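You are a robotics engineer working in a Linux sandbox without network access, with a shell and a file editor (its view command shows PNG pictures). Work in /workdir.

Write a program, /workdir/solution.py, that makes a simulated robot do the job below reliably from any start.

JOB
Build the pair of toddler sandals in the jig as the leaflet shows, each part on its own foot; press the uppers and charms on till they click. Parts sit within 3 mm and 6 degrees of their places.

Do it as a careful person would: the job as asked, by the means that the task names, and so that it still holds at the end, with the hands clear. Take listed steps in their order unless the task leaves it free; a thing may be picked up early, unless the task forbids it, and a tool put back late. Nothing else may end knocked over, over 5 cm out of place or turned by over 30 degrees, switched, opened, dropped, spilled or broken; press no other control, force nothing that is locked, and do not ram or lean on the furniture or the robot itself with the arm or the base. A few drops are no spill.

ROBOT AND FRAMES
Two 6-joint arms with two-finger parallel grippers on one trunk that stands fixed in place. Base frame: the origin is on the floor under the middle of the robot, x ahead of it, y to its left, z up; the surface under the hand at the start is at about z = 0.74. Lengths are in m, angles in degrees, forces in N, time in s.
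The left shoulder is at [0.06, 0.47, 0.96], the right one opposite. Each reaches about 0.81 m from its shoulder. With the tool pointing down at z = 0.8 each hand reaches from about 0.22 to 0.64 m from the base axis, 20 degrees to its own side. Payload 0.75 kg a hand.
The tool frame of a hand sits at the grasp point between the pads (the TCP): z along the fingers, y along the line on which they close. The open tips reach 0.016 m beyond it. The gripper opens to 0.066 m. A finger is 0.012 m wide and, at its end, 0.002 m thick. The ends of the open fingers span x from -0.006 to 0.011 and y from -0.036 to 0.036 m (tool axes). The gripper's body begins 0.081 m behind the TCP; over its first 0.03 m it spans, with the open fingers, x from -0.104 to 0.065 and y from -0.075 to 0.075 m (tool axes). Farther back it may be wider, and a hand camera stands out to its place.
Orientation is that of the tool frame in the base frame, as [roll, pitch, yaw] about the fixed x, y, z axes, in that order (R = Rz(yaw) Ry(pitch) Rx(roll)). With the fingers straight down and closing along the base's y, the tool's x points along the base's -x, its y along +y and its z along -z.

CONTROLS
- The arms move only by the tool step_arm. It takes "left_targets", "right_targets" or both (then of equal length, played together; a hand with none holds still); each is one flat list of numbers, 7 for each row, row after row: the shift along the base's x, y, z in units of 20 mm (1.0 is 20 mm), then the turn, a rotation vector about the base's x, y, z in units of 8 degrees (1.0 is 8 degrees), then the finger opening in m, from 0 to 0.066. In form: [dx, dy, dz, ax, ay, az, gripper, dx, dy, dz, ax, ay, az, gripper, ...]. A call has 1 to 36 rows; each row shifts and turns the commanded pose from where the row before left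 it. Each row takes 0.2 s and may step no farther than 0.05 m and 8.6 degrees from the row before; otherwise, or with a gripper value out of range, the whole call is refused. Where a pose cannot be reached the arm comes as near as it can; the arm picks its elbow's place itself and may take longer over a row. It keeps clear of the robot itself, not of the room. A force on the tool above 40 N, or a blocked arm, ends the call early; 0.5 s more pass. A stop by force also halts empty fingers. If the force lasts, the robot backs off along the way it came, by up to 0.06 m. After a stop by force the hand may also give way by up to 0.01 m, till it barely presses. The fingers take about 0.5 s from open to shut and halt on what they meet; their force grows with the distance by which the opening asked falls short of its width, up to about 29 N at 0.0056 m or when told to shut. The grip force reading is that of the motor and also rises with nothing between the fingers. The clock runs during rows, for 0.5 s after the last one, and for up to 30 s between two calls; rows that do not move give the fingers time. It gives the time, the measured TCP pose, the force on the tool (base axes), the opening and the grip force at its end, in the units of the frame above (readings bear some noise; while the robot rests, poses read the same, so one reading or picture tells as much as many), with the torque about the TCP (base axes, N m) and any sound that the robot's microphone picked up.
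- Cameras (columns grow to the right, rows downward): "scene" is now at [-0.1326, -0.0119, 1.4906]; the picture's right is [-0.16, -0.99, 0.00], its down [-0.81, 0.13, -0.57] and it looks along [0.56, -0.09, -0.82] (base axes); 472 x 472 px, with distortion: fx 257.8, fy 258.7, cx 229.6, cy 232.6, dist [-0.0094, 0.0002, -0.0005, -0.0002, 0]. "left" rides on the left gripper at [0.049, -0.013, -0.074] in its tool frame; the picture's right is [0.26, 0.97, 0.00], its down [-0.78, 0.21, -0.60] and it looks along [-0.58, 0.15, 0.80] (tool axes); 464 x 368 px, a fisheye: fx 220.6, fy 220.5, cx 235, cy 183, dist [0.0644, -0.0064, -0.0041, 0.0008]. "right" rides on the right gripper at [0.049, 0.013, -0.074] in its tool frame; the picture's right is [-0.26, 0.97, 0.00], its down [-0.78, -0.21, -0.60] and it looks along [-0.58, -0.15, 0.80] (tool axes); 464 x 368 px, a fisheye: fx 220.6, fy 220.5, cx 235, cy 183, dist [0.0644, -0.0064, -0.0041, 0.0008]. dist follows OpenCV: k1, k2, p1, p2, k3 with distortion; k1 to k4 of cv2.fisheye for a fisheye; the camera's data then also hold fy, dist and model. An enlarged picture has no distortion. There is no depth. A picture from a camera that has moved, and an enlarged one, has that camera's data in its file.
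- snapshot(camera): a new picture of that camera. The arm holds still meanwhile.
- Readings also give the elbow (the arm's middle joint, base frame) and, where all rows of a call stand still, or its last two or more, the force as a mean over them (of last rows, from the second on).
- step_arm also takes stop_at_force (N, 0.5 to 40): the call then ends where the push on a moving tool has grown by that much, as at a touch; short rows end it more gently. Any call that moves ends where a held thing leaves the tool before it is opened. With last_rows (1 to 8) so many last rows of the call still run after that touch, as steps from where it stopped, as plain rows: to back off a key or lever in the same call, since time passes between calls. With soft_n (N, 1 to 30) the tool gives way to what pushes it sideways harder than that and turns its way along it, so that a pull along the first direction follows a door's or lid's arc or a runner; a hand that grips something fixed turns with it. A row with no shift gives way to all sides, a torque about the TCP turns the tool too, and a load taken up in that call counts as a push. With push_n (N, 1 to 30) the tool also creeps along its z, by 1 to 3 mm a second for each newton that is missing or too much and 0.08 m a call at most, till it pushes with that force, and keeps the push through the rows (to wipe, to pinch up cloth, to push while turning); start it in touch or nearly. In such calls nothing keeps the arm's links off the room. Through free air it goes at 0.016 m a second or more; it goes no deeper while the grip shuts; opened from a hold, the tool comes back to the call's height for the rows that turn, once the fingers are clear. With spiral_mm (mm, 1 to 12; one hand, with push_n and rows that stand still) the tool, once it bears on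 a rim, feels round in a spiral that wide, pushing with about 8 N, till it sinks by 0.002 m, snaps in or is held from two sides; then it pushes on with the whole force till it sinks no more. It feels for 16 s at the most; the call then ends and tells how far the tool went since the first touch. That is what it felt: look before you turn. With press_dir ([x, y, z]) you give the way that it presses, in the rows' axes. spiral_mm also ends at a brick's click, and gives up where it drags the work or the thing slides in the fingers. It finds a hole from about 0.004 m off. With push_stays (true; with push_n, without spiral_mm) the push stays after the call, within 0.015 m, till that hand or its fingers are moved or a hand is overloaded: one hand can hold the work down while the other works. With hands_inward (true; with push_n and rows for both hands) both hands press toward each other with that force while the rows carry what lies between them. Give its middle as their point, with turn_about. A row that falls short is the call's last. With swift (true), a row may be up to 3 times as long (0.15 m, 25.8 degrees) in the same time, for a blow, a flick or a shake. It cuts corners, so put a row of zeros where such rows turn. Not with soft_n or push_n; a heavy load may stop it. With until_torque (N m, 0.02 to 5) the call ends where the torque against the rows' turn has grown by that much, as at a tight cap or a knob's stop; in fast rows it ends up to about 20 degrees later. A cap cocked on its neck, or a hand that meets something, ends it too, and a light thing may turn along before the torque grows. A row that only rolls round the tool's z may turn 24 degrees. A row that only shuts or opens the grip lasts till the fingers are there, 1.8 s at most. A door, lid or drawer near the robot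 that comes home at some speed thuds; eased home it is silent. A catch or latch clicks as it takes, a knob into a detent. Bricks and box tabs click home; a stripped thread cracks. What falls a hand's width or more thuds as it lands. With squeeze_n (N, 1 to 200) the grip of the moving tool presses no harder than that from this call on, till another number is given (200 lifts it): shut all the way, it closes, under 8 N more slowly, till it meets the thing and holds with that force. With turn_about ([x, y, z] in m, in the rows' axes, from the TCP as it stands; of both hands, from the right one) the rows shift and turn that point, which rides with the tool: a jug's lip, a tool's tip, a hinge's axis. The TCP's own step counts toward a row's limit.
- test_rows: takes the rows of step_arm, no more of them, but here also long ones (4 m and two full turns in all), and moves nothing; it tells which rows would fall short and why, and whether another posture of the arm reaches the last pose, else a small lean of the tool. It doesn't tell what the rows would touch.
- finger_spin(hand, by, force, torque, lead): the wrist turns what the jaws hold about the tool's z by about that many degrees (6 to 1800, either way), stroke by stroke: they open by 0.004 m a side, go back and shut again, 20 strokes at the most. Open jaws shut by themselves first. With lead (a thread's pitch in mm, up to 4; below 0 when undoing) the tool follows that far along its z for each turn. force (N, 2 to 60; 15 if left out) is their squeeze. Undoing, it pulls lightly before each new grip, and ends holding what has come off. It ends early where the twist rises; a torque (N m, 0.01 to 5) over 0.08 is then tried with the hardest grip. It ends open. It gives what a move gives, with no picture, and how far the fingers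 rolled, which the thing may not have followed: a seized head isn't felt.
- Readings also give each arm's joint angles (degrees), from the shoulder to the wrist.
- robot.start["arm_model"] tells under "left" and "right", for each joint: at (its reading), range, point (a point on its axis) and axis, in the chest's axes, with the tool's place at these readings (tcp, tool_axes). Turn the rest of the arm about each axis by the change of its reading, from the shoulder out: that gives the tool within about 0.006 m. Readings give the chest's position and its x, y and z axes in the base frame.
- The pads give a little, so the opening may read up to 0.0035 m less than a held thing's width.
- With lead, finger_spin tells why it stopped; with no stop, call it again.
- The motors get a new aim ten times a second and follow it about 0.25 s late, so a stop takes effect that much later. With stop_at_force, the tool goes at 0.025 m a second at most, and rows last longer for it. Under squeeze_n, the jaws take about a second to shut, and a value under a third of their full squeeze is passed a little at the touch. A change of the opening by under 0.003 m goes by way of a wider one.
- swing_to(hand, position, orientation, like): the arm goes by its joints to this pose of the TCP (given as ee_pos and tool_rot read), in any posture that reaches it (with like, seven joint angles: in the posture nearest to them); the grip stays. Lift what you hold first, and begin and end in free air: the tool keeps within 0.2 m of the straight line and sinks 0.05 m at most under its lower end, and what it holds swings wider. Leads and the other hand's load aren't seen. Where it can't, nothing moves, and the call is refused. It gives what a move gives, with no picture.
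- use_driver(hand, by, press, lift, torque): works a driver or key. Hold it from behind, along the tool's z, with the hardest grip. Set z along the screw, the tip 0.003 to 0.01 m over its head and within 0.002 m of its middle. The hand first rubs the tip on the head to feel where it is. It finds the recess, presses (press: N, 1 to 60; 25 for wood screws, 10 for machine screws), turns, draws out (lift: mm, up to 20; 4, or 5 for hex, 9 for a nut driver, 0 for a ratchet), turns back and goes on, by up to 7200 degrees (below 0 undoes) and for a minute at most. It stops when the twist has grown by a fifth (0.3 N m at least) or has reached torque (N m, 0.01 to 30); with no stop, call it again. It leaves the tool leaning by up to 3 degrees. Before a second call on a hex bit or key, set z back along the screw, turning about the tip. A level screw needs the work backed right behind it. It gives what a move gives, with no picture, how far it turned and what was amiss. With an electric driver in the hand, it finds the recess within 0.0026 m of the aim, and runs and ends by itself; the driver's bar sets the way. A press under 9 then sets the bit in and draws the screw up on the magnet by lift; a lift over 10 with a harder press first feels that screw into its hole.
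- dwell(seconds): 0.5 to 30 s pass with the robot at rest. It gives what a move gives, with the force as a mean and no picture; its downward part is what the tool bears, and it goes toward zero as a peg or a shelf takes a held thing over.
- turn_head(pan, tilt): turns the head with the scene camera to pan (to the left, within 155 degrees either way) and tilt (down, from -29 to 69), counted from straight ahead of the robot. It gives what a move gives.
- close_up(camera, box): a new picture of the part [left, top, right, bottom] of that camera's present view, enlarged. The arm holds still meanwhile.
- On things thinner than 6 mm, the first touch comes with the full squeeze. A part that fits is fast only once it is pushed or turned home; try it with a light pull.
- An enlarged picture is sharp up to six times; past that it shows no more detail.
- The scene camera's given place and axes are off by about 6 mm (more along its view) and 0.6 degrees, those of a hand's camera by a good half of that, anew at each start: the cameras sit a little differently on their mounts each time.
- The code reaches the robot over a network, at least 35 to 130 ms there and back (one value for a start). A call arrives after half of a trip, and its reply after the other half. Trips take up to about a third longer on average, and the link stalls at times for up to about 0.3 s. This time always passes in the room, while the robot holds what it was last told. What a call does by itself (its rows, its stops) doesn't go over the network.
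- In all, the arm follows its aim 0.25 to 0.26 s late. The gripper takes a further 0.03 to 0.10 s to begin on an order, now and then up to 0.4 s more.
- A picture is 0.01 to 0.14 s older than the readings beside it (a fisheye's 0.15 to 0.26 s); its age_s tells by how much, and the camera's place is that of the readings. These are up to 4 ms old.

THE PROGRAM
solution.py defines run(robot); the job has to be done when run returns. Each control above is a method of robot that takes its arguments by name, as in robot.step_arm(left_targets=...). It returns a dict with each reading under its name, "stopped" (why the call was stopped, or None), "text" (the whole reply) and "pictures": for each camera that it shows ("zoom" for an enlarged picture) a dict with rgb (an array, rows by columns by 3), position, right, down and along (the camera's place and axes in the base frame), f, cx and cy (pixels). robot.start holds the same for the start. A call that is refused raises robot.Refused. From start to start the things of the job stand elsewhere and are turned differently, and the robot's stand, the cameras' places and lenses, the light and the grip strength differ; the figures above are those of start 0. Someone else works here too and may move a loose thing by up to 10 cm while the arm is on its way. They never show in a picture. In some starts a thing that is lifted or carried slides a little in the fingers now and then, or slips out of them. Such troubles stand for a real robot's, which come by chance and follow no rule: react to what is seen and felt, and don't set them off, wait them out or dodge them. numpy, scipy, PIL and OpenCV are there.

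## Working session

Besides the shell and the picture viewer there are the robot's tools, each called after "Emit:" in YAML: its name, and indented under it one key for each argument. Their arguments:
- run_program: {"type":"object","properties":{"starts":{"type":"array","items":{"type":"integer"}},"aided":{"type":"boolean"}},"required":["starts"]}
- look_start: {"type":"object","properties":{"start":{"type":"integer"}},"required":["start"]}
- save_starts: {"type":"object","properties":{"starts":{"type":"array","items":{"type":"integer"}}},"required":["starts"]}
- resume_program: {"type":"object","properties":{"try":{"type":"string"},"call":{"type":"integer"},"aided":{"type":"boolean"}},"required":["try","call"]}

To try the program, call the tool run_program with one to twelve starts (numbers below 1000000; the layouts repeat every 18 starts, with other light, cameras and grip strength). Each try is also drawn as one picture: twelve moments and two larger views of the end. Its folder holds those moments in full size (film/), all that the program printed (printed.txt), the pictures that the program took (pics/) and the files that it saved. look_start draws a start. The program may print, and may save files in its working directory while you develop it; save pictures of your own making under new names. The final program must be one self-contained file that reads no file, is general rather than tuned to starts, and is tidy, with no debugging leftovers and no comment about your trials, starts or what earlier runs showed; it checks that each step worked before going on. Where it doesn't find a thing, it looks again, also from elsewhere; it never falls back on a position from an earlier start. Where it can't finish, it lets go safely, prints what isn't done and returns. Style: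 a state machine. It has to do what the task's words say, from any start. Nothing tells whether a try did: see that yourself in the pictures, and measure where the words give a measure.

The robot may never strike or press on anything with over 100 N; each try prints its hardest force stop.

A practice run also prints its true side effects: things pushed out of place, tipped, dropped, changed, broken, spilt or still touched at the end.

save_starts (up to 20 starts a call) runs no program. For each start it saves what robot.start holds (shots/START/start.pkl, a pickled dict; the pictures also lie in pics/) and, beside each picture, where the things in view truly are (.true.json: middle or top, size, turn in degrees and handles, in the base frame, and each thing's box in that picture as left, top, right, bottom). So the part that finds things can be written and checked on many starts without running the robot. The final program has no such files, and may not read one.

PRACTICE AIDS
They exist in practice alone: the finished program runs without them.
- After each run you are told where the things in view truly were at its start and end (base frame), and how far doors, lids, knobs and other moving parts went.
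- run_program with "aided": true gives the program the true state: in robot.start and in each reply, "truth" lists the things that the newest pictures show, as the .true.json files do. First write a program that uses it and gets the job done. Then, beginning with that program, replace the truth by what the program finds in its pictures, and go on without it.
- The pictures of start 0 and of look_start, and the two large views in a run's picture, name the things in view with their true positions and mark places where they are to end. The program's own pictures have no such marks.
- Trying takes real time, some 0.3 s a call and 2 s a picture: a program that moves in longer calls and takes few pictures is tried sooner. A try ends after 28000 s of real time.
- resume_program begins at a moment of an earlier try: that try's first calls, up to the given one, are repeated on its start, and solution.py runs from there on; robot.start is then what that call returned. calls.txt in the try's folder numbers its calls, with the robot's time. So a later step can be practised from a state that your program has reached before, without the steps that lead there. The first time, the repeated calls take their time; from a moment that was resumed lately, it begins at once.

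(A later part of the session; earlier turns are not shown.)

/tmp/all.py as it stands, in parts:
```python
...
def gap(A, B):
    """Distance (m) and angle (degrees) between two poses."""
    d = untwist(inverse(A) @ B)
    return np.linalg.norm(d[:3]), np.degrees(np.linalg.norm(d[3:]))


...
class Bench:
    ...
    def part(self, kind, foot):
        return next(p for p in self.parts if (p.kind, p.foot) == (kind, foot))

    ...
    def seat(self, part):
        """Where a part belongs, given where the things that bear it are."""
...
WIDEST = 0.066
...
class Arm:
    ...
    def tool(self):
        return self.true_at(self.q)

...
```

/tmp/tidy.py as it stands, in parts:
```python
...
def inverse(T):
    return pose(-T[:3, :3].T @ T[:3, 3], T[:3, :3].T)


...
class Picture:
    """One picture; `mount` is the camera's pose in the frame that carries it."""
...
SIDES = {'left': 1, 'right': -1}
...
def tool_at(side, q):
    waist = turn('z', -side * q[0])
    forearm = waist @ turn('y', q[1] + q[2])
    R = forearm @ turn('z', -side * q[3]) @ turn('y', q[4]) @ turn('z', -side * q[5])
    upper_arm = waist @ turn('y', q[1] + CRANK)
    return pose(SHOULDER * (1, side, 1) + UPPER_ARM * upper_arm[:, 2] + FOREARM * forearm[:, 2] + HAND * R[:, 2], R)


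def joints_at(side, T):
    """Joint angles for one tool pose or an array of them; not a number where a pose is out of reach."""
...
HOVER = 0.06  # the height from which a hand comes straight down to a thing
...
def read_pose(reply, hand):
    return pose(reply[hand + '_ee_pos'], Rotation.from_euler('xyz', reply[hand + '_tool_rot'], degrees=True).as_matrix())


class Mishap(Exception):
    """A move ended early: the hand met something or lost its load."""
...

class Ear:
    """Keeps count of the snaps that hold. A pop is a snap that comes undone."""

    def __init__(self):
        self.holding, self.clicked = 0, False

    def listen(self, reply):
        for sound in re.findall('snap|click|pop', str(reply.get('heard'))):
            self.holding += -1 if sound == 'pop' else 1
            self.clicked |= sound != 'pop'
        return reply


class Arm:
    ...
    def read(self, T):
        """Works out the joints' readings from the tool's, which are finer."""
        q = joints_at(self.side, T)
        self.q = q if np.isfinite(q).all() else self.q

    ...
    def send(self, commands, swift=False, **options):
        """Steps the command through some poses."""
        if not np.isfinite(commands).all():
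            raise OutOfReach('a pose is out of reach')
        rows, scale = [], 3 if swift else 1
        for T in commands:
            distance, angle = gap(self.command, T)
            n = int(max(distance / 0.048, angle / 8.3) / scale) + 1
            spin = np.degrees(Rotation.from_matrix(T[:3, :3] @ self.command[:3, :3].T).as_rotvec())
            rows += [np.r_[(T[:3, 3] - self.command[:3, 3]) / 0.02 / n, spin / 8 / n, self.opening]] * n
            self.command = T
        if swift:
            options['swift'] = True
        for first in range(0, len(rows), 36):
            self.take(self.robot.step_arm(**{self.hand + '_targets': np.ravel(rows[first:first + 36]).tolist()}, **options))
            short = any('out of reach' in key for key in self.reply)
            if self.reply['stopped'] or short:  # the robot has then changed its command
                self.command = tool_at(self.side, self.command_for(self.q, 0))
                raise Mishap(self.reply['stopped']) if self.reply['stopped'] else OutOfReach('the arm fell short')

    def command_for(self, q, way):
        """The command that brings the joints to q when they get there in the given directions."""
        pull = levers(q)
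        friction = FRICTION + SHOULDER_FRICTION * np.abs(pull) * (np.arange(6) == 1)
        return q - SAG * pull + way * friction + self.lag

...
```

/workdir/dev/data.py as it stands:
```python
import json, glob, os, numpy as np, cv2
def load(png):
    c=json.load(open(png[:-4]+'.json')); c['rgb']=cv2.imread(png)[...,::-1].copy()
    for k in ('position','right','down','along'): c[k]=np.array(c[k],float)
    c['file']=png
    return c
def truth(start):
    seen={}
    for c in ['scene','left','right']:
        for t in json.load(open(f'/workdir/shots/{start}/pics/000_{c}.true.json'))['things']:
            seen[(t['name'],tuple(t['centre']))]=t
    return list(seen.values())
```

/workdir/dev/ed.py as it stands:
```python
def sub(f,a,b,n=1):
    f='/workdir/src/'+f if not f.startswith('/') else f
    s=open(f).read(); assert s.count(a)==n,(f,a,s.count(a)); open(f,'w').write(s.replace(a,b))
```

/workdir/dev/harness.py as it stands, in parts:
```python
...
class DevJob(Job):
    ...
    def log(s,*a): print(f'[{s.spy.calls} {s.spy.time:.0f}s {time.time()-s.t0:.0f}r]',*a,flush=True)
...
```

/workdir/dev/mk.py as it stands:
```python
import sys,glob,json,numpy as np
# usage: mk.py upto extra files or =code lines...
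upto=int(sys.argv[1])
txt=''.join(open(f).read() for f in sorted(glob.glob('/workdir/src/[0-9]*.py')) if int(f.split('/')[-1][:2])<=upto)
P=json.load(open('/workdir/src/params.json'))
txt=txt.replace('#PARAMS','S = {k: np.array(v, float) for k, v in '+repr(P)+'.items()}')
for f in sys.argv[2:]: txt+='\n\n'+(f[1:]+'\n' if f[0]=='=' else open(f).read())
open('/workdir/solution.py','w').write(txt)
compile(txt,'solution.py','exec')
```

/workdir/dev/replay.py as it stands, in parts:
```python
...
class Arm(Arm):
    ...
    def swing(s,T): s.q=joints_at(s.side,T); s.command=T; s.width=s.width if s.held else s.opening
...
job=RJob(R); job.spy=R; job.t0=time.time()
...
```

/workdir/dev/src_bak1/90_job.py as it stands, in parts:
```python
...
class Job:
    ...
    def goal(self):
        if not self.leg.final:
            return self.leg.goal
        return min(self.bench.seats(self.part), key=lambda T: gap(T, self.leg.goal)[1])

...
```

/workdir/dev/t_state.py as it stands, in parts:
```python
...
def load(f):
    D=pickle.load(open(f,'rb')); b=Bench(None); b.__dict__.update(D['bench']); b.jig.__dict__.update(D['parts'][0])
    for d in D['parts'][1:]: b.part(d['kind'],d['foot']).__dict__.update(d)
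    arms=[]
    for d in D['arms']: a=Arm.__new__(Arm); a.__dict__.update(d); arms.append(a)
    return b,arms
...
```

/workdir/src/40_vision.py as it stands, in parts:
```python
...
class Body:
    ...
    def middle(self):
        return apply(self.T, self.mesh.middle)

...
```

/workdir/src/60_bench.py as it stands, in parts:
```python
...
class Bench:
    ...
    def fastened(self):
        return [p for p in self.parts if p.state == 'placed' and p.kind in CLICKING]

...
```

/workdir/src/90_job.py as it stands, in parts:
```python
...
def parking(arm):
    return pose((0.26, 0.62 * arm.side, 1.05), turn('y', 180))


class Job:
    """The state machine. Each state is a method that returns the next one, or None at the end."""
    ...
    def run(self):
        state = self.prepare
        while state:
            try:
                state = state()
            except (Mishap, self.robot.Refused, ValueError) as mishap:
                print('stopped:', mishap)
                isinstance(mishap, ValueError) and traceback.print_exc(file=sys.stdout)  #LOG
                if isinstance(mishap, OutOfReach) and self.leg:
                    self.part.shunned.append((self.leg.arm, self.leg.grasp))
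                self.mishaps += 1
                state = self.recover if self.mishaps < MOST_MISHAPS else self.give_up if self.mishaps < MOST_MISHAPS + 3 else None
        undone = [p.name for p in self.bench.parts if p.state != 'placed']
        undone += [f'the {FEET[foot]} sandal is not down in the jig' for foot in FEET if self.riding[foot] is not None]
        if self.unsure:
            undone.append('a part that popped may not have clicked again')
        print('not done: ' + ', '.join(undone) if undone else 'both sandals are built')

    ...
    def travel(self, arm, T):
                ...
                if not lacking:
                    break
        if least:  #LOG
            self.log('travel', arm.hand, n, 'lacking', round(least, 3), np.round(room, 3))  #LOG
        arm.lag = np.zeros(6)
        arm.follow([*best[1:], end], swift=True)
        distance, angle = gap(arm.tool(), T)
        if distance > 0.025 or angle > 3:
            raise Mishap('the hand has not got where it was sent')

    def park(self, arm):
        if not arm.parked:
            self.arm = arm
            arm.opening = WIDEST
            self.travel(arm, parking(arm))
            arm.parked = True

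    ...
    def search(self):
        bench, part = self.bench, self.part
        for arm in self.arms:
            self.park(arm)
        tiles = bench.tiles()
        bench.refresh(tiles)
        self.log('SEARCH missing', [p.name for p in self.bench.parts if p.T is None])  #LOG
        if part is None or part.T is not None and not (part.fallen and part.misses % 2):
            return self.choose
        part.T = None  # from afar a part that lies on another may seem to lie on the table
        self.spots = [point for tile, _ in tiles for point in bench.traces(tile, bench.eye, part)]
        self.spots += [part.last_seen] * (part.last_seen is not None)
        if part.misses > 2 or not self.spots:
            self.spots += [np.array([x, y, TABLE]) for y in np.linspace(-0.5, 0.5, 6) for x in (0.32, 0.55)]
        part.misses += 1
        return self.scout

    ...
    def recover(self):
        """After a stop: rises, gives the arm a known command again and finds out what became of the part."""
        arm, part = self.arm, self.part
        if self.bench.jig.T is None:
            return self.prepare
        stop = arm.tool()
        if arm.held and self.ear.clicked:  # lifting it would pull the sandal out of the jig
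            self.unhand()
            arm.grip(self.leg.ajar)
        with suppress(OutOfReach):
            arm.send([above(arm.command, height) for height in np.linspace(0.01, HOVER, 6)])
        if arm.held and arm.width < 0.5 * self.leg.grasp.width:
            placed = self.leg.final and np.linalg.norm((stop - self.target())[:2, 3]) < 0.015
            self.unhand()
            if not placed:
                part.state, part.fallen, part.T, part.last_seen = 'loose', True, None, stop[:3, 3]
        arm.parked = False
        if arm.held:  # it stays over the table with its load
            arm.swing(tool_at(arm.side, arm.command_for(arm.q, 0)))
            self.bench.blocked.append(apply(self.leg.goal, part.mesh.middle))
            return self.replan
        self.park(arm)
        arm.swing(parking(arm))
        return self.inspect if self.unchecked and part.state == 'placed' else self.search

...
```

```bash
cd /workdir && for r in 041_start124 041_start125 041_start126 039_start123 039_start121 041_start127; do echo $r; tail -n 110 runs/$r/calls.txt | awk '{if ($4=="step_arm") printf "%.1f ", $2-p; else printf "[%s %s] ", $1, substr($4,1,2); p=$2} END {print ""}'; done
```

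```text
041_start124
1415.2 2.5 4.4 [751 cl] [752 cl] [753 cl] [754 cl] [755 cl] 5.2 [757 sn] [758 cl] 2.7 [760 sn] [761 cl] 1.9 1.7 1.7 2.0 1.0 2.5 5.8 [769 sn] [770 cl] 5.5 [772 sn] [773 cl] 5.5 1.7 2.2 1.2 1.2 2.5 [780 sn] [781 cl] 8.2 [783 sn] [784 cl] 4.7 [786 sn] [787 cl] 4.4 0.9 2.4 6.2 [792 sn] [793 cl] 5.7 [795 sn] [796 cl] 5.5 1.8 2.1 1.8 1.8 1.7 1.8 1.7 1.8 2.2 1.8 1.8 1.7 1.8 1.7 1.8 1.9 3.2 2.2 [816 sn] [817 cl] 5.9 [819 sn] [820 cl] 5.1 1.7 1.8 2.1 1.8 1.8 1.2 1.7 2.6 [830 sn] [831 cl] 7.6 [833 sn] [834 cl] 3.3 [836 sn] [837 cl] 2.1 0.9 2.4 6.6 [842 sn] [843 cl] 5.9 [845 sn] [846 cl] 5.4 1.8 1.7 1.8 2.1 1.2 1.3 2.6 [855 sn] [856 cl] 7.5 
041_start125
1317.2 1.1 1.2 1.1 2.4 [690 sn] [691 cl] 9.0 [693 sn] [694 cl] 2.5 [696 sn] [697 cl] 1.9 1.7 1.8 1.7 1.9 1.0 2.5 4.0 [706 sn] [707 cl] 3.2 2.1 1.3 2.4 [712 sn] [713 cl] 5.6 4.1 [716 sn] [717 cl] 3.0 [719 sn] [720 cl] 2.3 1.0 2.3 6.5 [725 sn] [726 cl] 5.5 [728 sn] [729 cl] 5.8 1.7 1.8 1.8 1.7 2.2 1.7 1.8 1.8 1.1 1.0 2.3 [742 sn] [743 cl] 9.1 4.1 [746 sn] [747 cl] 3.2 [749 sn] [750 cl] 2.0 1.8 1.8 1.0 2.5 6.9 [757 sn] [758 cl] 2.9 2.1 1.3 2.6 [763 sn] [764 cl] 5.5 4.0 [767 sn] [768 cl] 2.9 [770 sn] [771 cl] 2.1 1.8 0.9 2.6 3.7 [777 sn] [778 cl] 6.1 [780 sn] [781 cl] 5.6 1.7 2.2 1.2 1.1 1.2 1.1 1.1 1.0 2.6 [792 sn] [793 cl] 7.9 
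041_start126
[757 cl] 6.3 1.8 1.8 2.2 1.2 1.0 2.4 [765 sn] [766 cl] 8.3 4.1 [769 sn] [770 cl] 2.9 [772 sn] [773 cl] 2.0 1.8 1.0 2.7 4.9 [779 sn] [780 cl] 5.9 [782 sn] [783 cl] 5.2 1.8 2.0 2.3 1.2 1.8 2.7 [791 sn] [792 cl] 9.3 [794 sn] [795 cl] 3.9 [797 sn] [798 cl] 2.8 1.8 1.9 1.0 2.7 3.1 [805 sn] [806 cl] 3.0 2.0 1.0 2.6 [811 sn] [812 cl] 5.5 4.5 [815 sn] [816 cl] 3.5 [818 sn] [819 cl] 2.4 1.8 1.8 1.0 2.4 3.9 [826 sn] [827 cl] 5.5 [829 sn] [830 cl] 5.2 1.8 2.2 1.2 1.2 1.8 2.4 [838 sn] [839 cl] 7.1 [841 sn] [842 cl] 4.4 [844 sn] [845 cl] 2.8 1.8 1.8 1.0 2.7 3.2 [852 sn] [853 cl] 6.4 [855 sn] [856 cl] 5.4 1.8 1.8 2.2 1.2 1.9 2.4 [864 sn] [865 cl] 7.4 
039_start123
1218.1 1.2 1.3 1.0 2.7 [619 sn] [620 cl] 7.9 3.6 [623 sn] [624 cl] 2.9 [626 sn] [627 cl] 1.9 2.0 1.8 1.2 2.5 3.9 [634 sn] [635 cl] 6.8 [637 sn] [638 cl] 5.4 1.9 1.8 1.8 2.4 1.8 1.2 1.9 2.8 [648 sn] [649 cl] 9.1 [651 sn] [652 cl] 3.3 [654 sn] [655 cl] 2.7 [657 sn] [658 cl] 1.9 1.0 2.7 3.8 [663 sn] [664 cl] 2.7 2.2 1.1 2.6 [669 sn] [670 cl] 5.1 4.4 [673 sn] [674 cl] 2.7 [676 sn] [677 cl] 2.1 1.0 2.5 6.1 [682 sn] [683 cl] 7.2 [685 sn] [686 cl] 5.5 1.8 1.8 2.2 1.3 1.2 1.1 2.7 [695 sn] [696 cl] 8.4 [698 sn] [699 cl] 3.2 [701 sn] [702 cl] 2.0 1.8 1.8 1.0 2.7 4.1 [709 sn] [710 cl] 5.4 [712 sn] [713 cl] 4.8 1.8 1.9 2.2 1.2 1.1 2.6 [721 sn] [722 cl] 6.8 
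039_start121
[603 cl] 8.9 3.4 [606 sn] [607 cl] 2.8 [609 sn] [610 cl] 2.0 2.0 1.8 1.8 1.1 2.4 5.7 [618 sn] [619 cl] 6.1 [621 sn] [622 cl] 6.3 1.9 1.8 2.2 1.9 1.2 1.5 2.6 [631 sn] [632 cl] 6.2 [634 sn] [635 cl] 4.3 [637 sn] [638 cl] 4.1 [640 sn] [641 cl] 2.7 1.8 2.1 1.0 2.4 3.6 [648 sn] [649 cl] 3.1 2.2 1.0 2.5 [654 sn] [655 cl] 5.3 4.5 [658 sn] [659 cl] 3.0 [661 sn] [662 cl] 2.1 1.8 1.8 1.0 2.7 3.4 [669 sn] [670 cl] 5.7 [672 sn] [673 cl] 5.8 1.8 2.2 1.9 1.8 1.2 1.3 1.0 2.4 [683 sn] [684 cl] 8.8 [686 sn] [687 cl] 3.7 [689 sn] [690 cl] 2.3 1.8 1.8 1.0 2.8 4.1 [697 sn] [698 cl] 6.1 [700 sn] [701 cl] 5.0 1.9 1.8 1.9 2.2 1.2 1.0 2.7 [710 sn] [711 cl] 6.9 
041_start127
1424.9 1.8 1.0 2.4 4.3 [736 sn] [737 cl] 5.6 [739 sn] [740 cl] 5.6 1.8 2.2 1.2 1.0 2.4 [747 sn] [748 cl] 10.3 [750 sn] [751 cl] 2.8 [753 sn] [754 cl] 1.9 1.8 1.8 2.0 0.9 2.4 5.9 [762 sn] [763 cl] 5.5 [765 sn] [766 cl] 5.6 1.8 1.8 1.8 2.2 1.2 1.1 1.5 2.8 [776 sn] [777 cl] 10.1 4.5 [780 sn] [781 cl] 2.9 [783 sn] [784 cl] 1.9 2.0 1.8 1.0 2.4 6.3 [791 sn] [792 cl] 6.3 [794 sn] [795 cl] 7.0 2.2 1.2 1.2 1.2 1.2 1.1 1.9 1.8 4.1 1.8 2.2 1.8 2.3 1.8 2.2 1.8 2.3 1.7 2.3 1.9 2.3 1.8 2.3 1.8 2.2 1.8 2.3 1.7 2.3 1.9 2.3 1.8 2.3 1.7 2.3 1.8 2.2 1.8 2.3 1.8 2.2 2.3 2.4 2.2 
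```

```bash
cd /workdir; for d in runs/03[4-9]* runs/04*; do echo $d $(stat -c '%z' $d/calls.txt $d/pics/$(ls $d/pics | head -1) | cut -c12-19); done; cat dev/harness.py; diff runs/040_start122/solution.py <(cat src/[0-9]*.py) | tail -30 | cut -c1-200 | tail -12; cat dev/tidy.py
python3 - <<'E'
exec(open('/workdir/dev/lib.py').read())
st0=pickle.load(open('/workdir/shots/0/start.pkl','rb'))
import glob
for f in sorted(glob.glob('/workdir/runs/041_start127/pics/*_right.png'))[-12:]+sorted(glob.glob('/workdir/runs/041_start127/pics/7*_left.png'))[-6:]:
    h=f.split('_')[-1][:-4]
    T0=read_pose(st0,h); m=inverse(T0)@Picture(st0['pictures'][h]).stated
    T=Picture(load(f)).stated@inverse(m)
    print(f[-14:],T[:3,3].round(3),T[:3,2].round(2),joints_at(SIDES[h],T).round(1))
E
```

```text
runs/034_start111 11:07:47 11:04:59
runs/035_start111 11:12:46 11:10:05
runs/036_start111 11:15:52 11:14:22
runs/037_start112 11:59:42 11:17:22
runs/037_start113 11:57:53 11:17:21
runs/037_start114 12:05:28 11:17:22
runs/037_start115 12:10:22 11:17:21
runs/038_start116 13:20:11 12:13:24
runs/038_start117 12:55:48 12:13:23
runs/038_start118 12:58:30 12:13:21
runs/038_start119 12:59:10 12:13:23
runs/039_start120 14:19:12 13:23:04
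runs/039_start121 14:02:40 13:23:03
runs/039_start122 14:25:19 13:23:04
runs/039_start123 14:02:40 13:23:04
runs/040_start122 14:55:53 14:52:15
runs/041_start124 15:45:55 14:58:21
runs/041_start125 15:42:04 14:58:24
runs/041_start126 15:48:43 14:58:23
runs/041_start127 15:42:49 14:58:24
import pickle, glob, os, sys, traceback
np.set_printoptions(precision=2,suppress=True,linewidth=220)
MOVES=[]
cv2.setNumThreads(1)
TNAME={'instep strap':'strap'}
def _kind(name):
    if name.endswith('cushion'): return name,None
    if 'charm' in name: return next((c for c in CHARMS if c in name),name),None
    if name.split()[0] not in ('left','right'): return name,None
    k=name.split(' ',1)[1]; return TNAME.get(k,k),name[0].upper()
class Spy:
    def __init__(s,robot): s._r=robot; s.calls=0; s.start=robot.start; s.Refused=robot.Refused; s.time=robot.start['time']; s.truth=None; s.keys=set(robot.start); s.trail=[]
    def __getattr__(s,name):
        f=getattr(s._r,name)
        def g(**k):
            s.calls+=1; r=f(**k); s.time=r.get('time',s.time)
            if r.get('truth') is not None and r.get('pictures'): s.truth=r['truth']
            new={k for k in set(r)-s.keys if 'times' not in k and 'joints allow' not in k and 'mean' not in k and k!='taken'}
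            if new: print('NEW KEYS',{n:str(r[n])[:100] for n in new}); s.keys|=new
            for l in r.get('text','').split('\n'):
                if any(w in l for w in ('click','sound','heard','thud','slip')): print(f'   [{s.calls}] TEXT',l[:200])
            if r.get('stopped'): print(f'   [{s.calls}] STOP',r['stopped'])
            return r
        return g
class DevJob(Job):
    nlook=0
    def log(s,*a): print(f'[{s.spy.calls} {s.spy.time:.0f}s {time.time()-s.t0:.0f}r]',*a,flush=True)
    def off(s,D):
        d=untwist(D); return np.r_[d[:3]/MM,np.degrees(d[3:])]
    def true_of(s,p,T):
        tr=s.spy.truth
        if not tr: return None
        if isinstance(tr,dict): tr=tr.get('things',tr)
        c=[t for t in tr if _kind(t['name'])[0]==p.kind and _kind(t['name'])[1] in (None,p.foot)]
        if not c: return None
        m=apply(T,p.mesh.middle); return min(c,key=lambda t:np.linalg.norm(np.array(t['centre'])-m))
    def vs_truth(s,p,T):
        t=s.true_of(p,T)
        if t is None: return ''
        m=apply(T,p.mesh.middle)
        return f"true-est {(np.array(t['centre'])-m)/MM} yaw {wrap(t['yaw']-yaw_of(T),KINDS[p.kind][1]):.1f} tilt {t['tilt']}"
    def log_look(s,arm,pictures,expected,eye,bodies,subject,blur):
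        msg=f"look#{s.nlook} {arm.hand} blur {blur:.1f} d {s.off(inverse(expected[0])@eye)} "+' '.join(f"{p.foot}{p.kind[:4]}:{b.support:.2f}/{b.seen}" for p,b in bodies.items() if b.seen>10 and p is not subject)
        if subject in bodies:
            b=bodies[subject]
            if b.carried: msg+=f"\n      held {b.support:.2f}/{b.seen} moved {s.off(inverse(arm.hold)@b.T)} {s.vs_truth(subject,eye@b.T)}"
            else: msg+=f"\n      focus {b.support:.2f}/{b.seen} moved {s.off(inverse(subject.T)@b.T)} {s.vs_truth(subject,b.T)}"
        s.log(msg)
        D=dict(pics=[{k:v for k,v in p.__dict__.items() if k not in('rgb','_maps')} for p in pictures],expected=expected,eye=eye,q=arm.q,hand=arm.hand,width=arm.width,truth=s.spy.truth,
               parts=[(p.kind,p.foot,p.shape,p.state,p.T,b.T,b.doubt) for p,b in bodies.items() if not b.carried],focus=subject and not arm.held and (subject.kind,subject.foot),
               held=arm.held and (arm.held.shape,arm.hold,bodies[arm.held].T,bodies[arm.held].doubt),calls=s.spy.calls)
        os.makedirs('looks',exist_ok=True); pickle.dump(D,open(f'looks/{s.nlook:03d}.pkl','wb')); s.nlook+=1
    def log_scout(s,picture,eye,point,body):
        s.log('scouted',point,body and (round(body.score,2),round(body.support,2),body.askew,round(tilt_of(body.T)),body.middle()),body and s.vs_truth(s.part,body.T))
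        os.makedirs('scouts',exist_ok=True); s.nscout+=1
        pickle.dump(dict(pic={k:v for k,v in picture.__dict__.items() if k not in('rgb','_maps')},eye=eye,point=point,T=body and body.T,shape=s.part.shape,width=s.arm.width,truth=s.spy.truth,known=[(p.kind,p.foot,p.state,p.T) for p in s.bench.known()],table=s.bench.table,leaflet=s.bench.leaflet),open(f'scouts/{s.nscout:03d}.pkl','wb'))
    nscout=0
    PLAIN=(np.ndarray,int,float,str,bool,type(None),np.floating,np.integer,np.bool_)
    def dump(s):
        pl=lambda o:{k:v for k,v in o.__dict__.items() if isinstance(v,s.PLAIN)}
        b=s.bench
        D=dict(time=s.spy.time,calls=s.spy.calls,job={k:v for k,v in pl(s).items() if k!='t0'},bench=pl(b),view={k:v for k,v in b.view.__dict__.items() if k!='_maps'},parts=[pl(p) for p in [b.jig]+b.parts],arms=[pl(a) for a in s.arms],
               pos=[a.reply[a.hand+'_ee_pos'] for a in s.arms],arm=s.arm and s.arm.hand)
        os.makedirs('states',exist_ok=True); pickle.dump(D,open(f'states/{s.spy.calls:04d}.pkl','wb')); pickle.dump(MOVES,open('moves.pkl','wb'))
    def restore(s,start):
        best=None
        for f in [RESTORE] if RESTORE else sorted(glob.glob('/workdir/runs/*/states/*.pkl'),key=os.path.getmtime)[::-1][:400]:
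            D=pickle.load(open(f,'rb'))
            e=abs(D['time']-start['time'])/1000+min(np.linalg.norm(np.subtract(p,start[h+'_ee_pos'])) for p,h in zip(D['pos'],SIDES) if h==(D['arm'] or 'left'))
            if best is None or e<best[0]-1e-9: best=(e,f,D)
        e,f,D=best; print('RESTORE',f,e); b=s.bench
        s.__dict__.update(D['job']); b.__dict__.update(D['bench']); b.view=Picture.__new__(Picture); b.view.__dict__.update(D['view'],_maps={})
        b.jig.__dict__.update(D['parts'][0])
        for d in D['parts'][1:]: b.part(d['kind'],d['foot']).__dict__.update(d)
        if int(f.split('/')[3][:3])<=20:
            for p in b.parts:
                if p.T is not None and p.kind=='toe cap': p.T=p.T@pose(np.array([-0.3*(1 if p.foot=='L' else -1),-2.4,0])*MM)
        for a,d in zip(s.arms,D['arms']): a.__dict__.update(d); a.take(start)
        s.ear.holding=len(b.fastened())
        s.spy.calls=D['calls']; s.arm=next((a for a in s.arms if a.hand==D['arm']),None)
    def choose(s):
        s.dump()
        if STOP_AFTER and s.bench.part(*STOP_AFTER).state=='placed': return s.finish
        if ORDER: s.bench.parts=sorted(s.bench.parts,key=lambda p:ORDER(p,s))
        if s.spy.time>LIMIT or s.mishaps>5: print('HARD STOP'); return None
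        return Job.choose(s)
LIMIT=2300; STOP_AFTER=None; ORDER=None; RESTORE=None; BEGIN=None
def run(robot):
    spy=Spy(robot)
    if robot.start['time']>0.5: spy.start=dict(robot.start,pictures=pickle.load(open('/workdir/shots/0/start.pkl','rb'))['pictures'])
    job=DevJob(spy); job.spy=spy; job.t0=time.time()
    out=sys.stdout; sys.stdout=open('log.txt','w',buffering=1)
    try:
        if robot.start['time']>0.5:
            job.restore(robot.start); job.prepare=job.choose
            if BEGIN: job.prepare=lambda:BEGIN(job,robot.start)
        job.run()
    except Exception: traceback.print_exc(file=sys.stdout); traceback.print_exc(file=out,limit=-3)
    sys.stdout=out; print(open('log.txt').read().strip().split('\n')[-1][:300])
    pickle.dump(MOVES,open('moves.pkl','wb'))
<     sys.stdout=out; print(open('log.txt').read().strip().split('\n')[-1][:300])
<     pickle.dump(MOVES,open('moves.pkl','wb'))
< 
< 
< def BEGIN(job,start):
<     for a in job.arms: a.swing(read_pose(start,a.hand))
<     job.part=job.bench.part(*PART); job.unchecked=True
<     job.leg=None
<     return job.inspect
< 
< 
< RESTORE='/workdir/runs/039_start122/replay/states/0338.pkl'; PART=('heel cushion','R'); STOP_AFTER=('heel cushion','R'); LIMIT=1100
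# builds the final program: no harness, no log lines
import glob,json,re,sys,textwrap,ast,collections
txt=''.join(open(f).read() for f in sorted(glob.glob('/workdir/src/[0-9]*.py')))
P=json.load(open('/workdir/src/params.json'))
GROUPS=[("points (x, y) round a sole, and its pegs: their places; radius, shoulder's and tip's height, hole's radius",['outline','pegs','peg']),
("the midsole's holes (middle and half axes) and the cushions (half axes)",['ball hole','heel hole','ball cushion','heel cushion']),
("the charms: radii; of the heart, two scales and a shift",['star','flower','clover','heart']),
("an upper's sockets (radius, height) and stud (radii of its disc and of itself, shoulder's and tip's height)",['socket','stud']),
("arched uppers: sections (y, left, right, height); squareness, wall and trims; the place of the stud's foot",['toe cap','toe cap shell','toe cap stud','strap','strap shell','strap stud']),
("the heel cup: points (x, y, height) along its wall; the wall's thickness, trim and lean",['heel cup','heel cup shell']),
("the jig: half sizes, thickness, the left foot's place and its line; pins and their profile (radius, height)",['jig','jig line','jig pins','jig pin']),
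("printed letters (x, y, height, width, slant) and their outlines",['jig letters','sole letter L','sole letter R','toe cap letters L','toe cap letters R','strap letters L','strap letters R','heel cup letter L','heel cup letter R','glyph L','glyph R','glyph R eye']),
("sections of a shut finger in the tool's axes (z, back, front, inside, outside)",['finger'])]
assert sorted(k for _,g in GROUPS for k in g)==sorted(P),set(P)^{k for _,g in GROUPS for k in g}
L=['S = {name: np.array(values, float) for name, values in {']
for c,g in GROUPS:
    L.append('    # '+c)
    for k in g:
        body=', '.join(f'{round(v,3):g}' for v in P[k])
        L+=textwrap.wrap(f'[{body}],',128,initial_indent=f"    '{k}': ",subsequent_indent=' '*8)
L.append('}.items()}')
txt=txt.replace('#PARAMS','\n'.join(L))
txt=''.join(l for l in txt.splitlines(True) if not l.rstrip().endswith('#LOG'))
HEAD='''"""Builds a pair of toddler sandals in their jig.

The scene camera finds the jig and the parts by fitting their shapes to its pictures. A state machine (Job) then takes
the leaflet's steps in order: it plans a grasp, guides the hand by the hand's own camera, lays the part in or presses it
on till it clicks, and looks at the result before it goes on.
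"""
'''
txt=HEAD+txt
assert not re.search(r'#LOG|self\.log|MOVES|#[A-Z]{3}|\.seen\b',txt),re.findall(r'.*(?:#LOG|self\.log|MOVES|#[A-Z]{3}|\.seen\b).*',txt)
tree=ast.parse(txt)
used=collections.Counter(); defined=set()
for n in ast.walk(tree):
    if isinstance(n,(ast.FunctionDef,ast.ClassDef)): defined.add(n.name)
    elif isinstance(n,ast.Name): (used.update([n.id]) if isinstance(n.ctx,ast.Load) else defined.add(n.id))
    elif isinstance(n,ast.Attribute): (used.update([n.attr]) if isinstance(n.ctx,ast.Load) else defined.add(n.attr))
    elif isinstance(n,ast.alias): defined.add((n.asname or n.name).split('.')[0])
print('unused',sorted(d for d in defined if not used[d]))
for f in ast.walk(tree):
    if isinstance(f,ast.FunctionDef):
        st={n.id for n in ast.walk(f) if isinstance(n,ast.Name) and isinstance(n.ctx,ast.Store)}|{a.arg for a in f.args.args}
        ld={n.id for n in ast.walk(f) if isinstance(n,ast.Name) and isinstance(n.ctx,ast.Load)}
        if st-ld-{'_','self'}: print('unused local',f.name,st-ld-{'_','self'})
print('lines',txt.count('\n'),'longest',max(map(len,txt.split('\n'))),'over 130:',sum(len(l)>130 for l in txt.split('\n')),'prints',txt.count('print('))
open(sys.argv[1] if len(sys.argv)>1 else '/workdir/solution.py','w').write(txt)
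/727_right.png [ 0.51 -0.06  0.86] [ 0.39  0.05 -0.92] [  46.8   45.3   61.1  -17.7   56.4 -131.5]
/729_right.png [ 0.51 -0.06  0.81] [ 0.38  0.05 -0.92] [  46.7   50.5   61.9  -18.4   51.2 -130.6]
/744_right.png [ 0.51 -0.06  0.85] [ 0.38  0.04 -0.93] [  46.7   46.6   59.6  -16.9   57.7 -133. ]
/747_right.png [ 0.36 -0.42  0.81] [-0.2  -0.62 -0.76] [ 27.   28.1 112.9 -29.1  72.6 -27.8]
/750_right.png [ 0.36 -0.43  0.81] [-0.61  0.21 -0.76] [ -0.6  33.2 102.1  11.8  83.8  12.2]
/753_right.png [ 0.36 -0.43  0.76] [-0.62  0.21 -0.76] [ -0.3  40.6 100.8  12.3  78.3  11.2]
/764_right.png [0.56 0.04 0.89] [ 0.3   0.62 -0.73] [ 41.5  58.9  36.6  21.7  45.3 144.4]
/767_right.png [0.56 0.04 0.84] [ 0.3   0.62 -0.72] [ 41.5  62.2  40.2  25.3  39.  139.8]
/843_right.png [0.29 0.18 0.83] [-0.03  0.68 -0.73] [ 65.   57.3  51.7  32.6  35.7 128.2]
/846_right.png [0.3  0.18 0.77] [-0.02  0.68 -0.73] [ 64.9  63.   51.6  37.2  30.9 123.5]
/855_right.png [ 0.51 -0.06  0.9 ] [ 0.64  0.24 -0.73] [  48.5   32.9   84.3  -40.8   29.6 -121.7]
/858_right.png [ 0.51 -0.06  0.84] [ 0.64  0.23 -0.74] [  48.5   38.5   85.6  -49.6   25.1 -111.2]
s/714_left.png [0.52 0.05 0.85] [ 0.18 -0.01 -0.98] [  44.7   61.    29.8   -6.8   81.5 -139.8]
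s/783_left.png [0.48 0.05 0.88] [-0.04 -0.39 -0.92] [ 38.6  44.6  59.   21.1  65.  120.1]
s/786_left.png [0.45 0.44 0.82] [-0.34  0.2  -0.92] [  8.2  34.8  89.9  -8.8  77.2 -25.6]
s/789_left.png [0.46 0.45 0.77] [-0.33  0.21 -0.92] [  8.2  40.   90.8  -9.6  70.7 -24.9]
s/798_left.png [0.52 0.06 0.89] [ 0.32 -0.11 -0.94] [  44.9   45.6   53.4   -9.6   63.5 -150.2]
```

```bash
cd /workdir && for d in runs/0[0-3]*; do echo $(basename $d) $(wc -l < $d/calls.txt) $(stat -c '%z' $d/solution.py $d/pics/$(ls $d/pics | head -1) $d/calls.txt | cut -c9-19); done 2>/dev/null | awk '{print}' | cut -c1-70 | head -120; ls -d /tmp/bash_jobs.*/* | while read j; do echo $(stat -c '%z' $j/pid $j/rc 2>/dev/null | cut -c9-19); done | sort | grep -E '^24 (10:[3-5]|11:0|14:[2-5])' | tail -60 | tr '\n' ';'
```

```text
002_start0 10 23 18:03:21 23 18:03:22 23 18:03:35
003_start0 6 23 18:06:08 23 18:06:09 23 18:06:23
003_start1 6 23 18:06:06 23 18:06:07 23 18:06:23
003_start2 6 23 18:06:07 23 18:06:08 23 18:06:23
003_start3 6 23 18:06:09 23 18:06:09 23 18:06:24
003_start4 6 23 18:06:39 23 18:06:39 23 18:06:53
003_start5 6 23 18:06:36 23 18:06:37 23 18:06:52
003_start6 6 23 18:06:34 23 18:06:35 23 18:06:50
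003_start7 6 23 18:06:41 23 18:06:42 23 18:06:57
003_start8 6 23 18:07:06 23 18:07:07 23 18:07:22
004_start0 90 23 18:10:04 23 18:10:05 23 18:11:52
005_start0 88 23 18:14:13 23 18:14:14 23 18:16:21
006_start0 103 23 18:20:28 23 18:20:28 23 18:22:34
007_start0 217 23 18:46:51 23 18:46:51 23 18:50:20
007_start1 217 23 18:46:51 23 18:46:51 23 18:50:26
007_start2 217 23 18:46:50 23 18:46:51 23 18:50:26
008_start10 41 23 19:04:19 23 19:04:20 23 19:05:40
008_start11 35 23 19:05:18 23 19:05:19 23 19:06:17
008_start12 37 23 19:04:20 23 19:04:21 23 19:05:30
008_start13 35 23 19:04:51 23 19:04:52 23 19:05:59
008_start14 39 23 19:04:20 23 19:04:21 23 19:05:41
008_start15 39 23 19:04:52 23 19:04:52 23 19:06:06
008_start16 41 23 19:04:49 23 19:04:49 23 19:06:06
008_start17 33 23 19:04:50 23 19:04:50 23 19:05:51
008_start9 41 23 19:04:20 23 19:04:21 23 19:05:43
009_start0 30 23 19:33:42 23 19:33:42 23 19:34:19
010_start0 3 23 19:43:23 23 19:43:23 23 19:43:34
011_start0 128 23 19:44:20 23 19:44:20 23 19:48:31
012_start0 202 23 19:50:11 23 19:50:12 23 19:53:19
012_start1 202 23 19:50:12 23 19:50:13 23 19:53:15
012_start2 202 23 19:50:13 23 19:50:13 23 19:53:28
012_start3 1 23 19:50:13 23 19:50:13 23 19:50:21
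013_start0 172 23 19:56:26 23 19:56:27 23 20:03:30
013_start2 212 23 19:56:24 23 19:56:25 23 20:04:46
013_start3 155 23 19:56:26 23 19:56:27 23 20:02:49
013_start9 154 23 19:56:25 23 19:56:26 23 20:02:52
014_start0 53 23 20:24:21 23 20:24:22 23 20:26:11
014_start1 51 23 20:24:22 23 20:24:22 23 20:26:06
014_start3 53 23 20:24:22 23 20:24:22 23 20:26:11
014_start6 51 23 20:24:20 23 20:24:21 23 20:26:11
015_start0 382 23 20:26:55 23 20:26:55 23 20:41:54
015_start1 358 23 20:26:54 23 20:26:55 23 20:39:27
015_start3 476 23 20:26:55 23 20:26:56 23 20:45:35
015_start6 466 23 20:26:54 23 20:26:54 23 20:43:09
016_start6 43 23 20:49:36 23 20:49:37 23 20:51:02
017_start6 175 23 20:52:43 23 20:52:44 23 20:56:18
018_start3 339 23 21:13:27 23 21:21:12 23 21:21:32
019_start3 430 23 21:22:09 23 21:22:11 23 21:27:41
020_start2 936 23 21:32:20 23 21:32:20 23 22:33:39
020_start4 901 23 21:32:20 23 21:32:21 23 22:30:40
020_start5 948 23 21:32:18 23 21:32:19 23 22:35:17
020_start7 797 23 21:32:20 23 21:32:21 23 22:24:34
021_start3 559 23 23:37:04 23 23:45:45 24 00:09:34
022_start3 461 24 00:12:22 24 00:12:24 24 00:22:17
023_start3 415 24 00:41:54 24 00:41:57 24 00:46:59
024_start10 829 24 00:48:33 24 00:48:34 24 01:29:26
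024_start11 1064 24 00:48:33 24 00:48:34 24 01:39:21
024_start8 831 24 00:48:32 24 00:48:33 24 01:30:02
024_start9 696 24 00:48:33 24 00:48:33 24 01:25:57
025_start12 365 24 02:08:36 24 02:08:37 24 02:24:58
025_start13 824 24 02:08:35 24 02:08:36 24 02:55:08
025_start14 890 24 02:08:37 24 02:08:37 24 02:56:50
025_start15 1364 24 02:08:36 24 02:08:37 24 03:11:51
026_start0 552 24 03:20:25 24 03:20:25 24 03:40:27
026_start1 707 24 03:20:24 24 03:20:24 24 03:45:57
026_start16 650 24 03:20:25 24 03:20:25 24 03:42:57
026_start17 504 24 03:20:25 24 03:20:25 24 03:38:04
027_start18 660 24 04:00:28 24 04:00:29 24 04:25:54
027_start21 646 24 04:00:28 24 04:00:29 24 04:24:32
027_start24 869 24 04:00:26 24 04:00:27 24 04:32:44
027_start34 814 24 04:00:28 24 04:00:29 24 04:28:38
028_start36 733 24 04:38:10 24 04:38:11 24 05:14:06
028_start37 1225 24 04:38:10 24 04:38:10 24 05:28:15
028_start39 726 24 04:38:05 24 04:38:06 24 05:16:31
028_start42 891 24 04:38:10 24 04:38:10 24 05:19:02
029_start10 630 24 05:34:08 24 05:34:09 24 05:52:28
029_start12 629 24 05:34:06 24 05:34:07 24 05:52:00
029_start37 569 24 05:34:07 24 05:34:08 24 05:51:14
029_start39 328 24 05:34:02 24 05:34:03 24 05:45:58
030_start30 1142 24 05:57:00 24 05:57:01 24 06:56:07
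030_start33 572 24 05:57:00 24 05:57:01 24 06:18:41
030_start35 436 24 05:57:00 24 05:57:01 24 06:12:47
030_start52 756 24 05:57:00 24 05:57:01 24 06:32:48
031_start19 830 24 07:05:14 24 07:05:14 24 07:37:08
031_start29 811 24 07:05:14 24 07:05:14 24 07:44:53
031_start51 945 24 07:05:14 24 07:05:15 24 07:50:03
031_start53 898 24 07:05:15 24 07:05:15 24 07:50:30
032_start19 659 24 08:18:54 24 08:18:55 24 08:45:57
032_start20 725 24 08:18:55 24 08:18:56 24 08:48:57
032_start22 650 24 08:18:57 24 08:18:57 24 08:44:27
032_start27 779 24 08:18:57 24 08:18:57 24 08:49:57
033_start108 727 24 09:02:23 24 09:02:23 24 09:40:24
033_start109 813 24 09:02:22 24 09:02:23 24 09:41:17
033_start110 772 24 09:02:23 24 09:02:23 24 09:42:02
033_start111 1173 24 09:02:23 24 09:02:23 24 10:23:58
034_start111 428 24 10:52:42 24 11:04:59 24 11:07:47
035_start111 444 24 11:10:00 24 11:10:05 24 11:12:46
036_start111 412 24 11:14:15 24 11:14:22 24 11:15:52
037_start112 816 24 11:17:22 24 11:17:22 24 11:59:42
037_start113 728 24 11:17:21 24 11:17:21 24 11:57:53
037_start114 895 24 11:17:22 24 11:17:22 24 12:05:28
037_start115 861 24 11:17:20 24 11:17:21 24 12:10:22
038_start116 1123 24 12:13:24 24 12:13:24 24 13:20:11
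038_start117 755 24 12:13:22 24 12:13:23 24 12:55:48
038_start118 833 24 12:13:20 24 12:13:21 24 12:58:30
038_start119 812 24 12:13:23 24 12:13:23 24 12:59:10
039_start120 1012 24 13:23:04 24 13:23:04 24 14:19:12
039_start121 712 24 13:23:02 24 13:23:03 24 14:02:40
039_start122 1285 24 13:23:03 24 13:23:04 24 14:25:19
039_start123 723 24 13:23:03 24 13:23:04 24 14:02:40
```

```bash
cd /workdir && python3 - <<'E'
exec(open('/workdir/dev/ed.py').read())
sub('70_arm.py','''                self.command = tool_at(self.side, self.command_for(self.q, 0))
                raise''','''                self.reckon_command()
                raise''')
sub('70_arm.py','''    def command_for(self, q, way):''','''    def reckon_command(self):
        """Tells the command from the readings; that is about right where the hand bears on nothing."""
        self.command = tool_at(self.side, self.command_for(self.q, 0))

    def command_for(self, q, way):''')
sub('70_arm.py','''class Ear:''','''class Astray(Mishap):
    """A move through free air ran to its end, but left the hand off its goal."""


class Ear:''')
sub('90_job.py',"raise Mishap('the hand has not got where it was sent')","raise Astray('the hand has not got where it was sent')")
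sub('90_job.py','''np.linspace(0.01, HOVER, 6)])
''','''np.linspace(0.01, HOVER, 6)])
        arm.reckon_command()
''')
sub('90_job.py',"arm.swing(tool_at(arm.side, arm.command_for(arm.q, 0)))","arm.swing(arm.command)")
sub('90_job.py','''        self.park(arm)
        arm.swing(parking(arm))
        return self.inspect''','''        with suppress(Astray):
            self.park(arm)
        arm.swing(parking(arm))
        arm.parked = True
        return self.inspect''')
sub('90_job.py',"for p in self.bench.parts if p.state != 'placed']\n        undone +=","for p in self.bench.parts if p.state != 'placed' or p is self.part and self.unchecked]\n        undone +=")
sub('90_job.py',"        if self.unsure:\n","        if self.unsure or self.ear.holding < len(self.bench.fastened()):\n")
E
python3 dev/tidy.py /workdir/dev/final_v4.py; diff dev/final_v3.py dev/final_v4.py
sed -n '60,200p' dev/replay.py; grep -n "def seat\b" -A14 src/60_bench.py; grep -n "def fastened" -A5 src/60_bench.py;  grep -n "def part" -A4 src/60_bench.py; grep -n "CHARMS =" src/*.py; grep -n "class Part" -A22 src/60_bench.py; cat dev/lib.py | head -20
```

```text
unused ['_']
unused local search {'pixels'}
lines 2786 longest 153 over 130: 26 prints 2
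1390a1391,1394
> class Astray(Mishap):
>     """A move through free air ran to its end, but left the hand off its goal."""
> 
> 
1533c1537
<                 self.command = tool_at(self.side, self.command_for(self.q, 0))
---
>                 self.reckon_command()
1535a1540,1543
>     def reckon_command(self):
>         """Tells the command from the readings; that is about right where the hand bears on nothing."""
>         self.command = tool_at(self.side, self.command_for(self.q, 0))
> 
2115c2123
<         undone = [p.name for p in self.bench.parts if p.state != 'placed']
---
>         undone = [p.name for p in self.bench.parts if p.state != 'placed' or p is self.part and self.unchecked]
2117c2125
<         if self.unsure:
---
>         if self.unsure or self.ear.holding < len(self.bench.fastened()):
2223c2231
<             raise Mishap('the hand has not got where it was sent')
---
>             raise Astray('the hand has not got where it was sent')
2748a2757
>         arm.reckon_command()
2756c2765
<             arm.swing(tool_at(arm.side, arm.command_for(arm.q, 0)))
---
>             arm.swing(arm.command)
2759c2768,2769
<         self.park(arm)
---
>         with suppress(Astray):
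>             self.park(arm)
2760a2771
>         arm.parked = True
                f=apply(s.eye,fingers_at(w)); d=np.linalg.norm(f[:,None]-c,axis=2); i,j=np.unravel_index(d.argmin(),d.shape)
                print('      PEGROOM',round(w/MM,1),round(d.min()/MM,1),apply(inverse(o.T),f[i])/MM,apply(inverse(o.T),c[j])/MM,'tip z',apply(inverse(o.T),f)[:,2].min()/MM, 'yaw',yaw_of(inverse(o.T)@s.eye@pose(R=turn('y',180))))
        return DevJob.release(s)
    def dump(s):
        b=s.bench; pickle.dump(dict(parts=[(p.kind,p.foot,p.state,p.T) for p in [b.jig]+b.parts],arms=[(a.errors,a.mount) for a in s.arms]),open(f'state{R.calls:04d}.pkl','wb'))
        print('      stack',' '.join(f"{p.foot}{p.kind[:4]}{np.round(s.off(inverse(b.jig.T@pose(np.array([(-1 if p.foot=='L' else 1)*S['jig'][3],S['jig'][4],S['jig'][2]+THICK*SOLES.index(p.kind)])*MM))@p.T),1)}" for p in b.parts if p.kind in SOLES and p.state=='placed'))
exec(os.environ.get("PRE",""))
job=RJob(R); job.spy=R; job.t0=time.time()
try: job.run()
except End as e: print('END',e)
101:    def seat(self, part):
102-        """Where a part belongs, given where the things that bear it are."""
103-        if part.kind in CHARMS:
104-            upper = self.part(CHARM_PLACES[part.kind][1], part.foot)
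105-            return upper.T @ pose(UP * S[upper.kind + ' stud'][2] * MM)
106-        mirror = np.array([1 if part.foot == 'L' else -1, 1, 1]) * MM
107-        if part.kind == 'outsole':
108-            _, _, thick, foot_x, foot_y, _ = S['jig']
109-            return self.jig.T @ pose(mirror * (-foot_x, foot_y, thick))
110-        xy = {'ball cushion': S['ball hole'], 'heel cushion': S['heel hole'], 'toe cap': S['toe cap stud'],
111-              'strap': S['strap stud'], 'heel cup': pegs()[2].mean(0)}.get(part.kind, (0, 0))
112-        sole = 'footbed' if part.kind in UPPERS else 'outsole' if part.kind == 'midsole' else 'midsole'
113-        return self.part(sole, part.foot).T @ pose(mirror * (*xy[:2], 0 if part.kind in CUSHIONS else THICK))
114-
115-    def seats(self, part):
81:    def fastened(self):
82-        return [p for p in self.parts if p.state == 'placed' and p.kind in CLICKING]
83-
84-    def screens(self, point, reach, without=None):
85-        """Bodies for the known things round a point, to tell what they hide."""
86-        return [Body(p.mesh, p.T, mute=True) for p in self.known()
62:    def part(self, kind, foot):
63-        return next(p for p in self.parts if (p.kind, p.foot) == (kind, foot))
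64-
65-    def known(self):
66-        return [p for p in [self.jig] + self.parts if p.T is not None and p.state != 'held']
src/30_shapes.py:9:CHARMS = {'clover': ('green', 4, 45), 'star': ('yellow', 5, 90), 'flower': ('pink', 6, 0), 'heart': ('red', 1, -90)}
15:class Part:
16-    """A thing of the job. T is its pose in the room, or None while that is not known."""
17-
18-    def __init__(self, kind, foot):
19-        self.kind, self.foot = kind, foot
20-        self.shape = (kind, foot if foot in feet_of(kind) else 'L')
21-        self.mesh = mesh_for(*self.shape)
22-        self.name = kind if kind == 'jig' else f'{FEET[foot]} {kind}'
23-        self.colours = {KINDS[kind][0], 'cyan'} if kind in UPPERS else {KINDS[kind][0]}
24-        self.small = self.mesh.radius < SMALL
25-        self.T, self.state, self.support = None, 'loose', 0.0
26-        self.examined = False  # a hand's camera has told its foot and its lie
27-        self.fallen = False  # it may lie in any way and on anything
28-        self.askew = False  # it doesn't lie level
29-        self.last_seen = None
30-        self.tries = self.misses = self.faults = self.reseats = 0
31-        self.shunned = []  # the holds in which it wouldn't stay or go home
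32-
33-    def middle(self):
34-        return apply(self.T, self.mesh.middle)
35-
36-    def toppled(self):
37-        return tilt_of(self.T) > (8 if self.small else 30)
import glob, json, pickle, sys, time
def _src(upto):
    txt=''.join(open(f).read() for f in sorted(glob.glob('/workdir/src/[0-9]*.py')) if int(f.split('/')[-1][:2])<=upto)
    return txt.replace('#PARAMS',"S = {k: np.array(v, float) for k, v in json.load(open('/workdir/src/params.json')).items()}")
exec(compile(_src(99),'/tmp/all.py','exec')); open('/tmp/all.py','w').write(_src(99))
exec(open('/workdir/dev/data.py').read())
np.set_printoptions(precision=2,suppress=True,linewidth=200)
def overlay(pic,eye,bodies,scale=2,spacing=3,crop=None,found=True):
    im=cv2.resize(pic.raw,None,fx=scale,fy=scale,interpolation=cv2.INTER_CUBIC)
    e=Edges(pic,eye,bodies,spacing)
    if len(e.owner):
        e.locate(eye,bodies); e.search(2.5); m=e.misses()
        for p,w,d in zip(e.pixel,e.weight,m):
            c=(0,255,0) if (w>0.15 and abs(d)<1.2) else (255,0,255)
            cv2.circle(im,tuple(int(round(v*8)) for v in (p+0.5)*scale-0.5),6,c,-1,cv2.LINE_AA,3)
        if crop:
            sel=e.pixel if crop is True else e.pixel[e.owner==crop-1]
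            c=(sel.min(0)+sel.max(0))/2; h=np.ptp(sel,axis=0).max()/2+10
            a=np.maximum((c-h)*scale,0).astype(int); b=((c+h)*scale).astype(int); im=im[a[1]:b[1],a[0]:b[0]]
    return im
```

```bash
cd /workdir && (PRE='
def _c(s):
    for a in s.arms: a.reply.setdefault(a.hand+"_ee_pos",[0,0,0])
    DevJob.dump(s); raise End("dumped")
RJob.choose=_c' nohup python3 dev/replay.py 041_start127 > /tmp/replay127.log 2>&1 &) ; cat > /tmp/res127.py <<'E'
LIMIT=9e9
def BEGIN(job,start):
    print(start['text'])
    b=job.bench; l,r=job.arms
    for p in b.parts: p.T,p.state,p.examined,p.fallen,p.askew=b.seat(p),'placed',True,False,False; p.last_seen=p.middle()
    b.blocked=[]
    for a in job.arms: a.reckon_command(); a.lag=np.zeros(6)
    l.parked,l.opening=True,WIDEST; r.opening=r.width+0.001; r.parked=False
    job.arm,job.part,job.leg,job.unchecked=r,b.part('heart','R'),None,True
    job.ear.holding,job.ear.clicked=len(b.fastened()),True
    job.log('before recover',r.tool()[:3,3],r.force)
    send=r.send
    def spy_send(*a,**k):
        try: send(*a,**k)
        except OutOfReach: print(r.reply['text']); raise
        finally: job.log('   sent',r.tool()[:3,3]*1000,r.force)
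    r.send=spy_send
    nxt=job.recover(); job.log('recovered',nxt.__name__,gap(read_pose(r.reply,'right'),parking(r)))
    l.swing(parking(l))
    queue=[b.part('strap','R'),b.part('heart','R')]
    def choose():
        if not queue: return job.finish
        job.ear.holding=len(b.fastened())-1
        job.come_undone=lambda p=queue.pop(0):p
        return Job.choose(job)
    job.choose=choose
    return job.inspect
_run=run
def run(robot):
    global RESTORE
    RESTORE=sorted(glob.glob('/workdir/runs/041_start127/replay/states/*.pkl'))[-1]
    _run(robot); print(open('log.txt').read()[:200])
E
python3 dev/mk.py 99 dev/harness.py /tmp/res127.py; grep -n "pixels" src/40_vision.py | head; sleep 20; tail -3 /tmp/replay127.log | cut -c1-200
```

```text
27:    """How well pixels match a colour, from 0 to 1. The colour may be an array that fits the pixels' shape."""
37:    pixels = rgb[::3, ::3].reshape(-1, 1, 3).astype(np.float32)
38:    h, s, v = cv2.cvtColor(pixels, cv2.COLOR_RGB2HSV)[:, 0].T
42:    return WOOD / np.median(pixels[woody & (v >= np.median(v[woody])), 0], axis=0)
69:    def ground(self, eye, pixels, height):
70:        """Where the rays of some pixels meet a level plane."""
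72:        rays = self.rays(np.asarray(pixels, float)) @ camera[:3, :3].T
98:    def rays(self, pixels):
99:        xy = (pixels - self.centre) / self.focal
105:    def shows(self, pixels, margin=3):
calibrate right 0.012 0.9162162162162162 [ 6.02 -0.04  2.35 -0.19  0.42 -0.09]
[53 0s 19r] look#0 left blur 27.0 d [-6.5   9.18 -4.05  0.33  2.14  0.03] Ljig:0.91/509 Louts:0.95/88 Rball:1.00/20 Lheel:0.68/28 Lstra:0.63/65
[56 0s 19r] look#1 left blur 4.4 d [-1.01  0.16  0.27  0.63 -0.18 -0.07] Ljig:0.95/457 Louts:1.00/66 Rball:0.88/26 Lheel:0.05/20 Lheel:0.57/74 Lstra:0.59/17 Rhear:0.93/14
```

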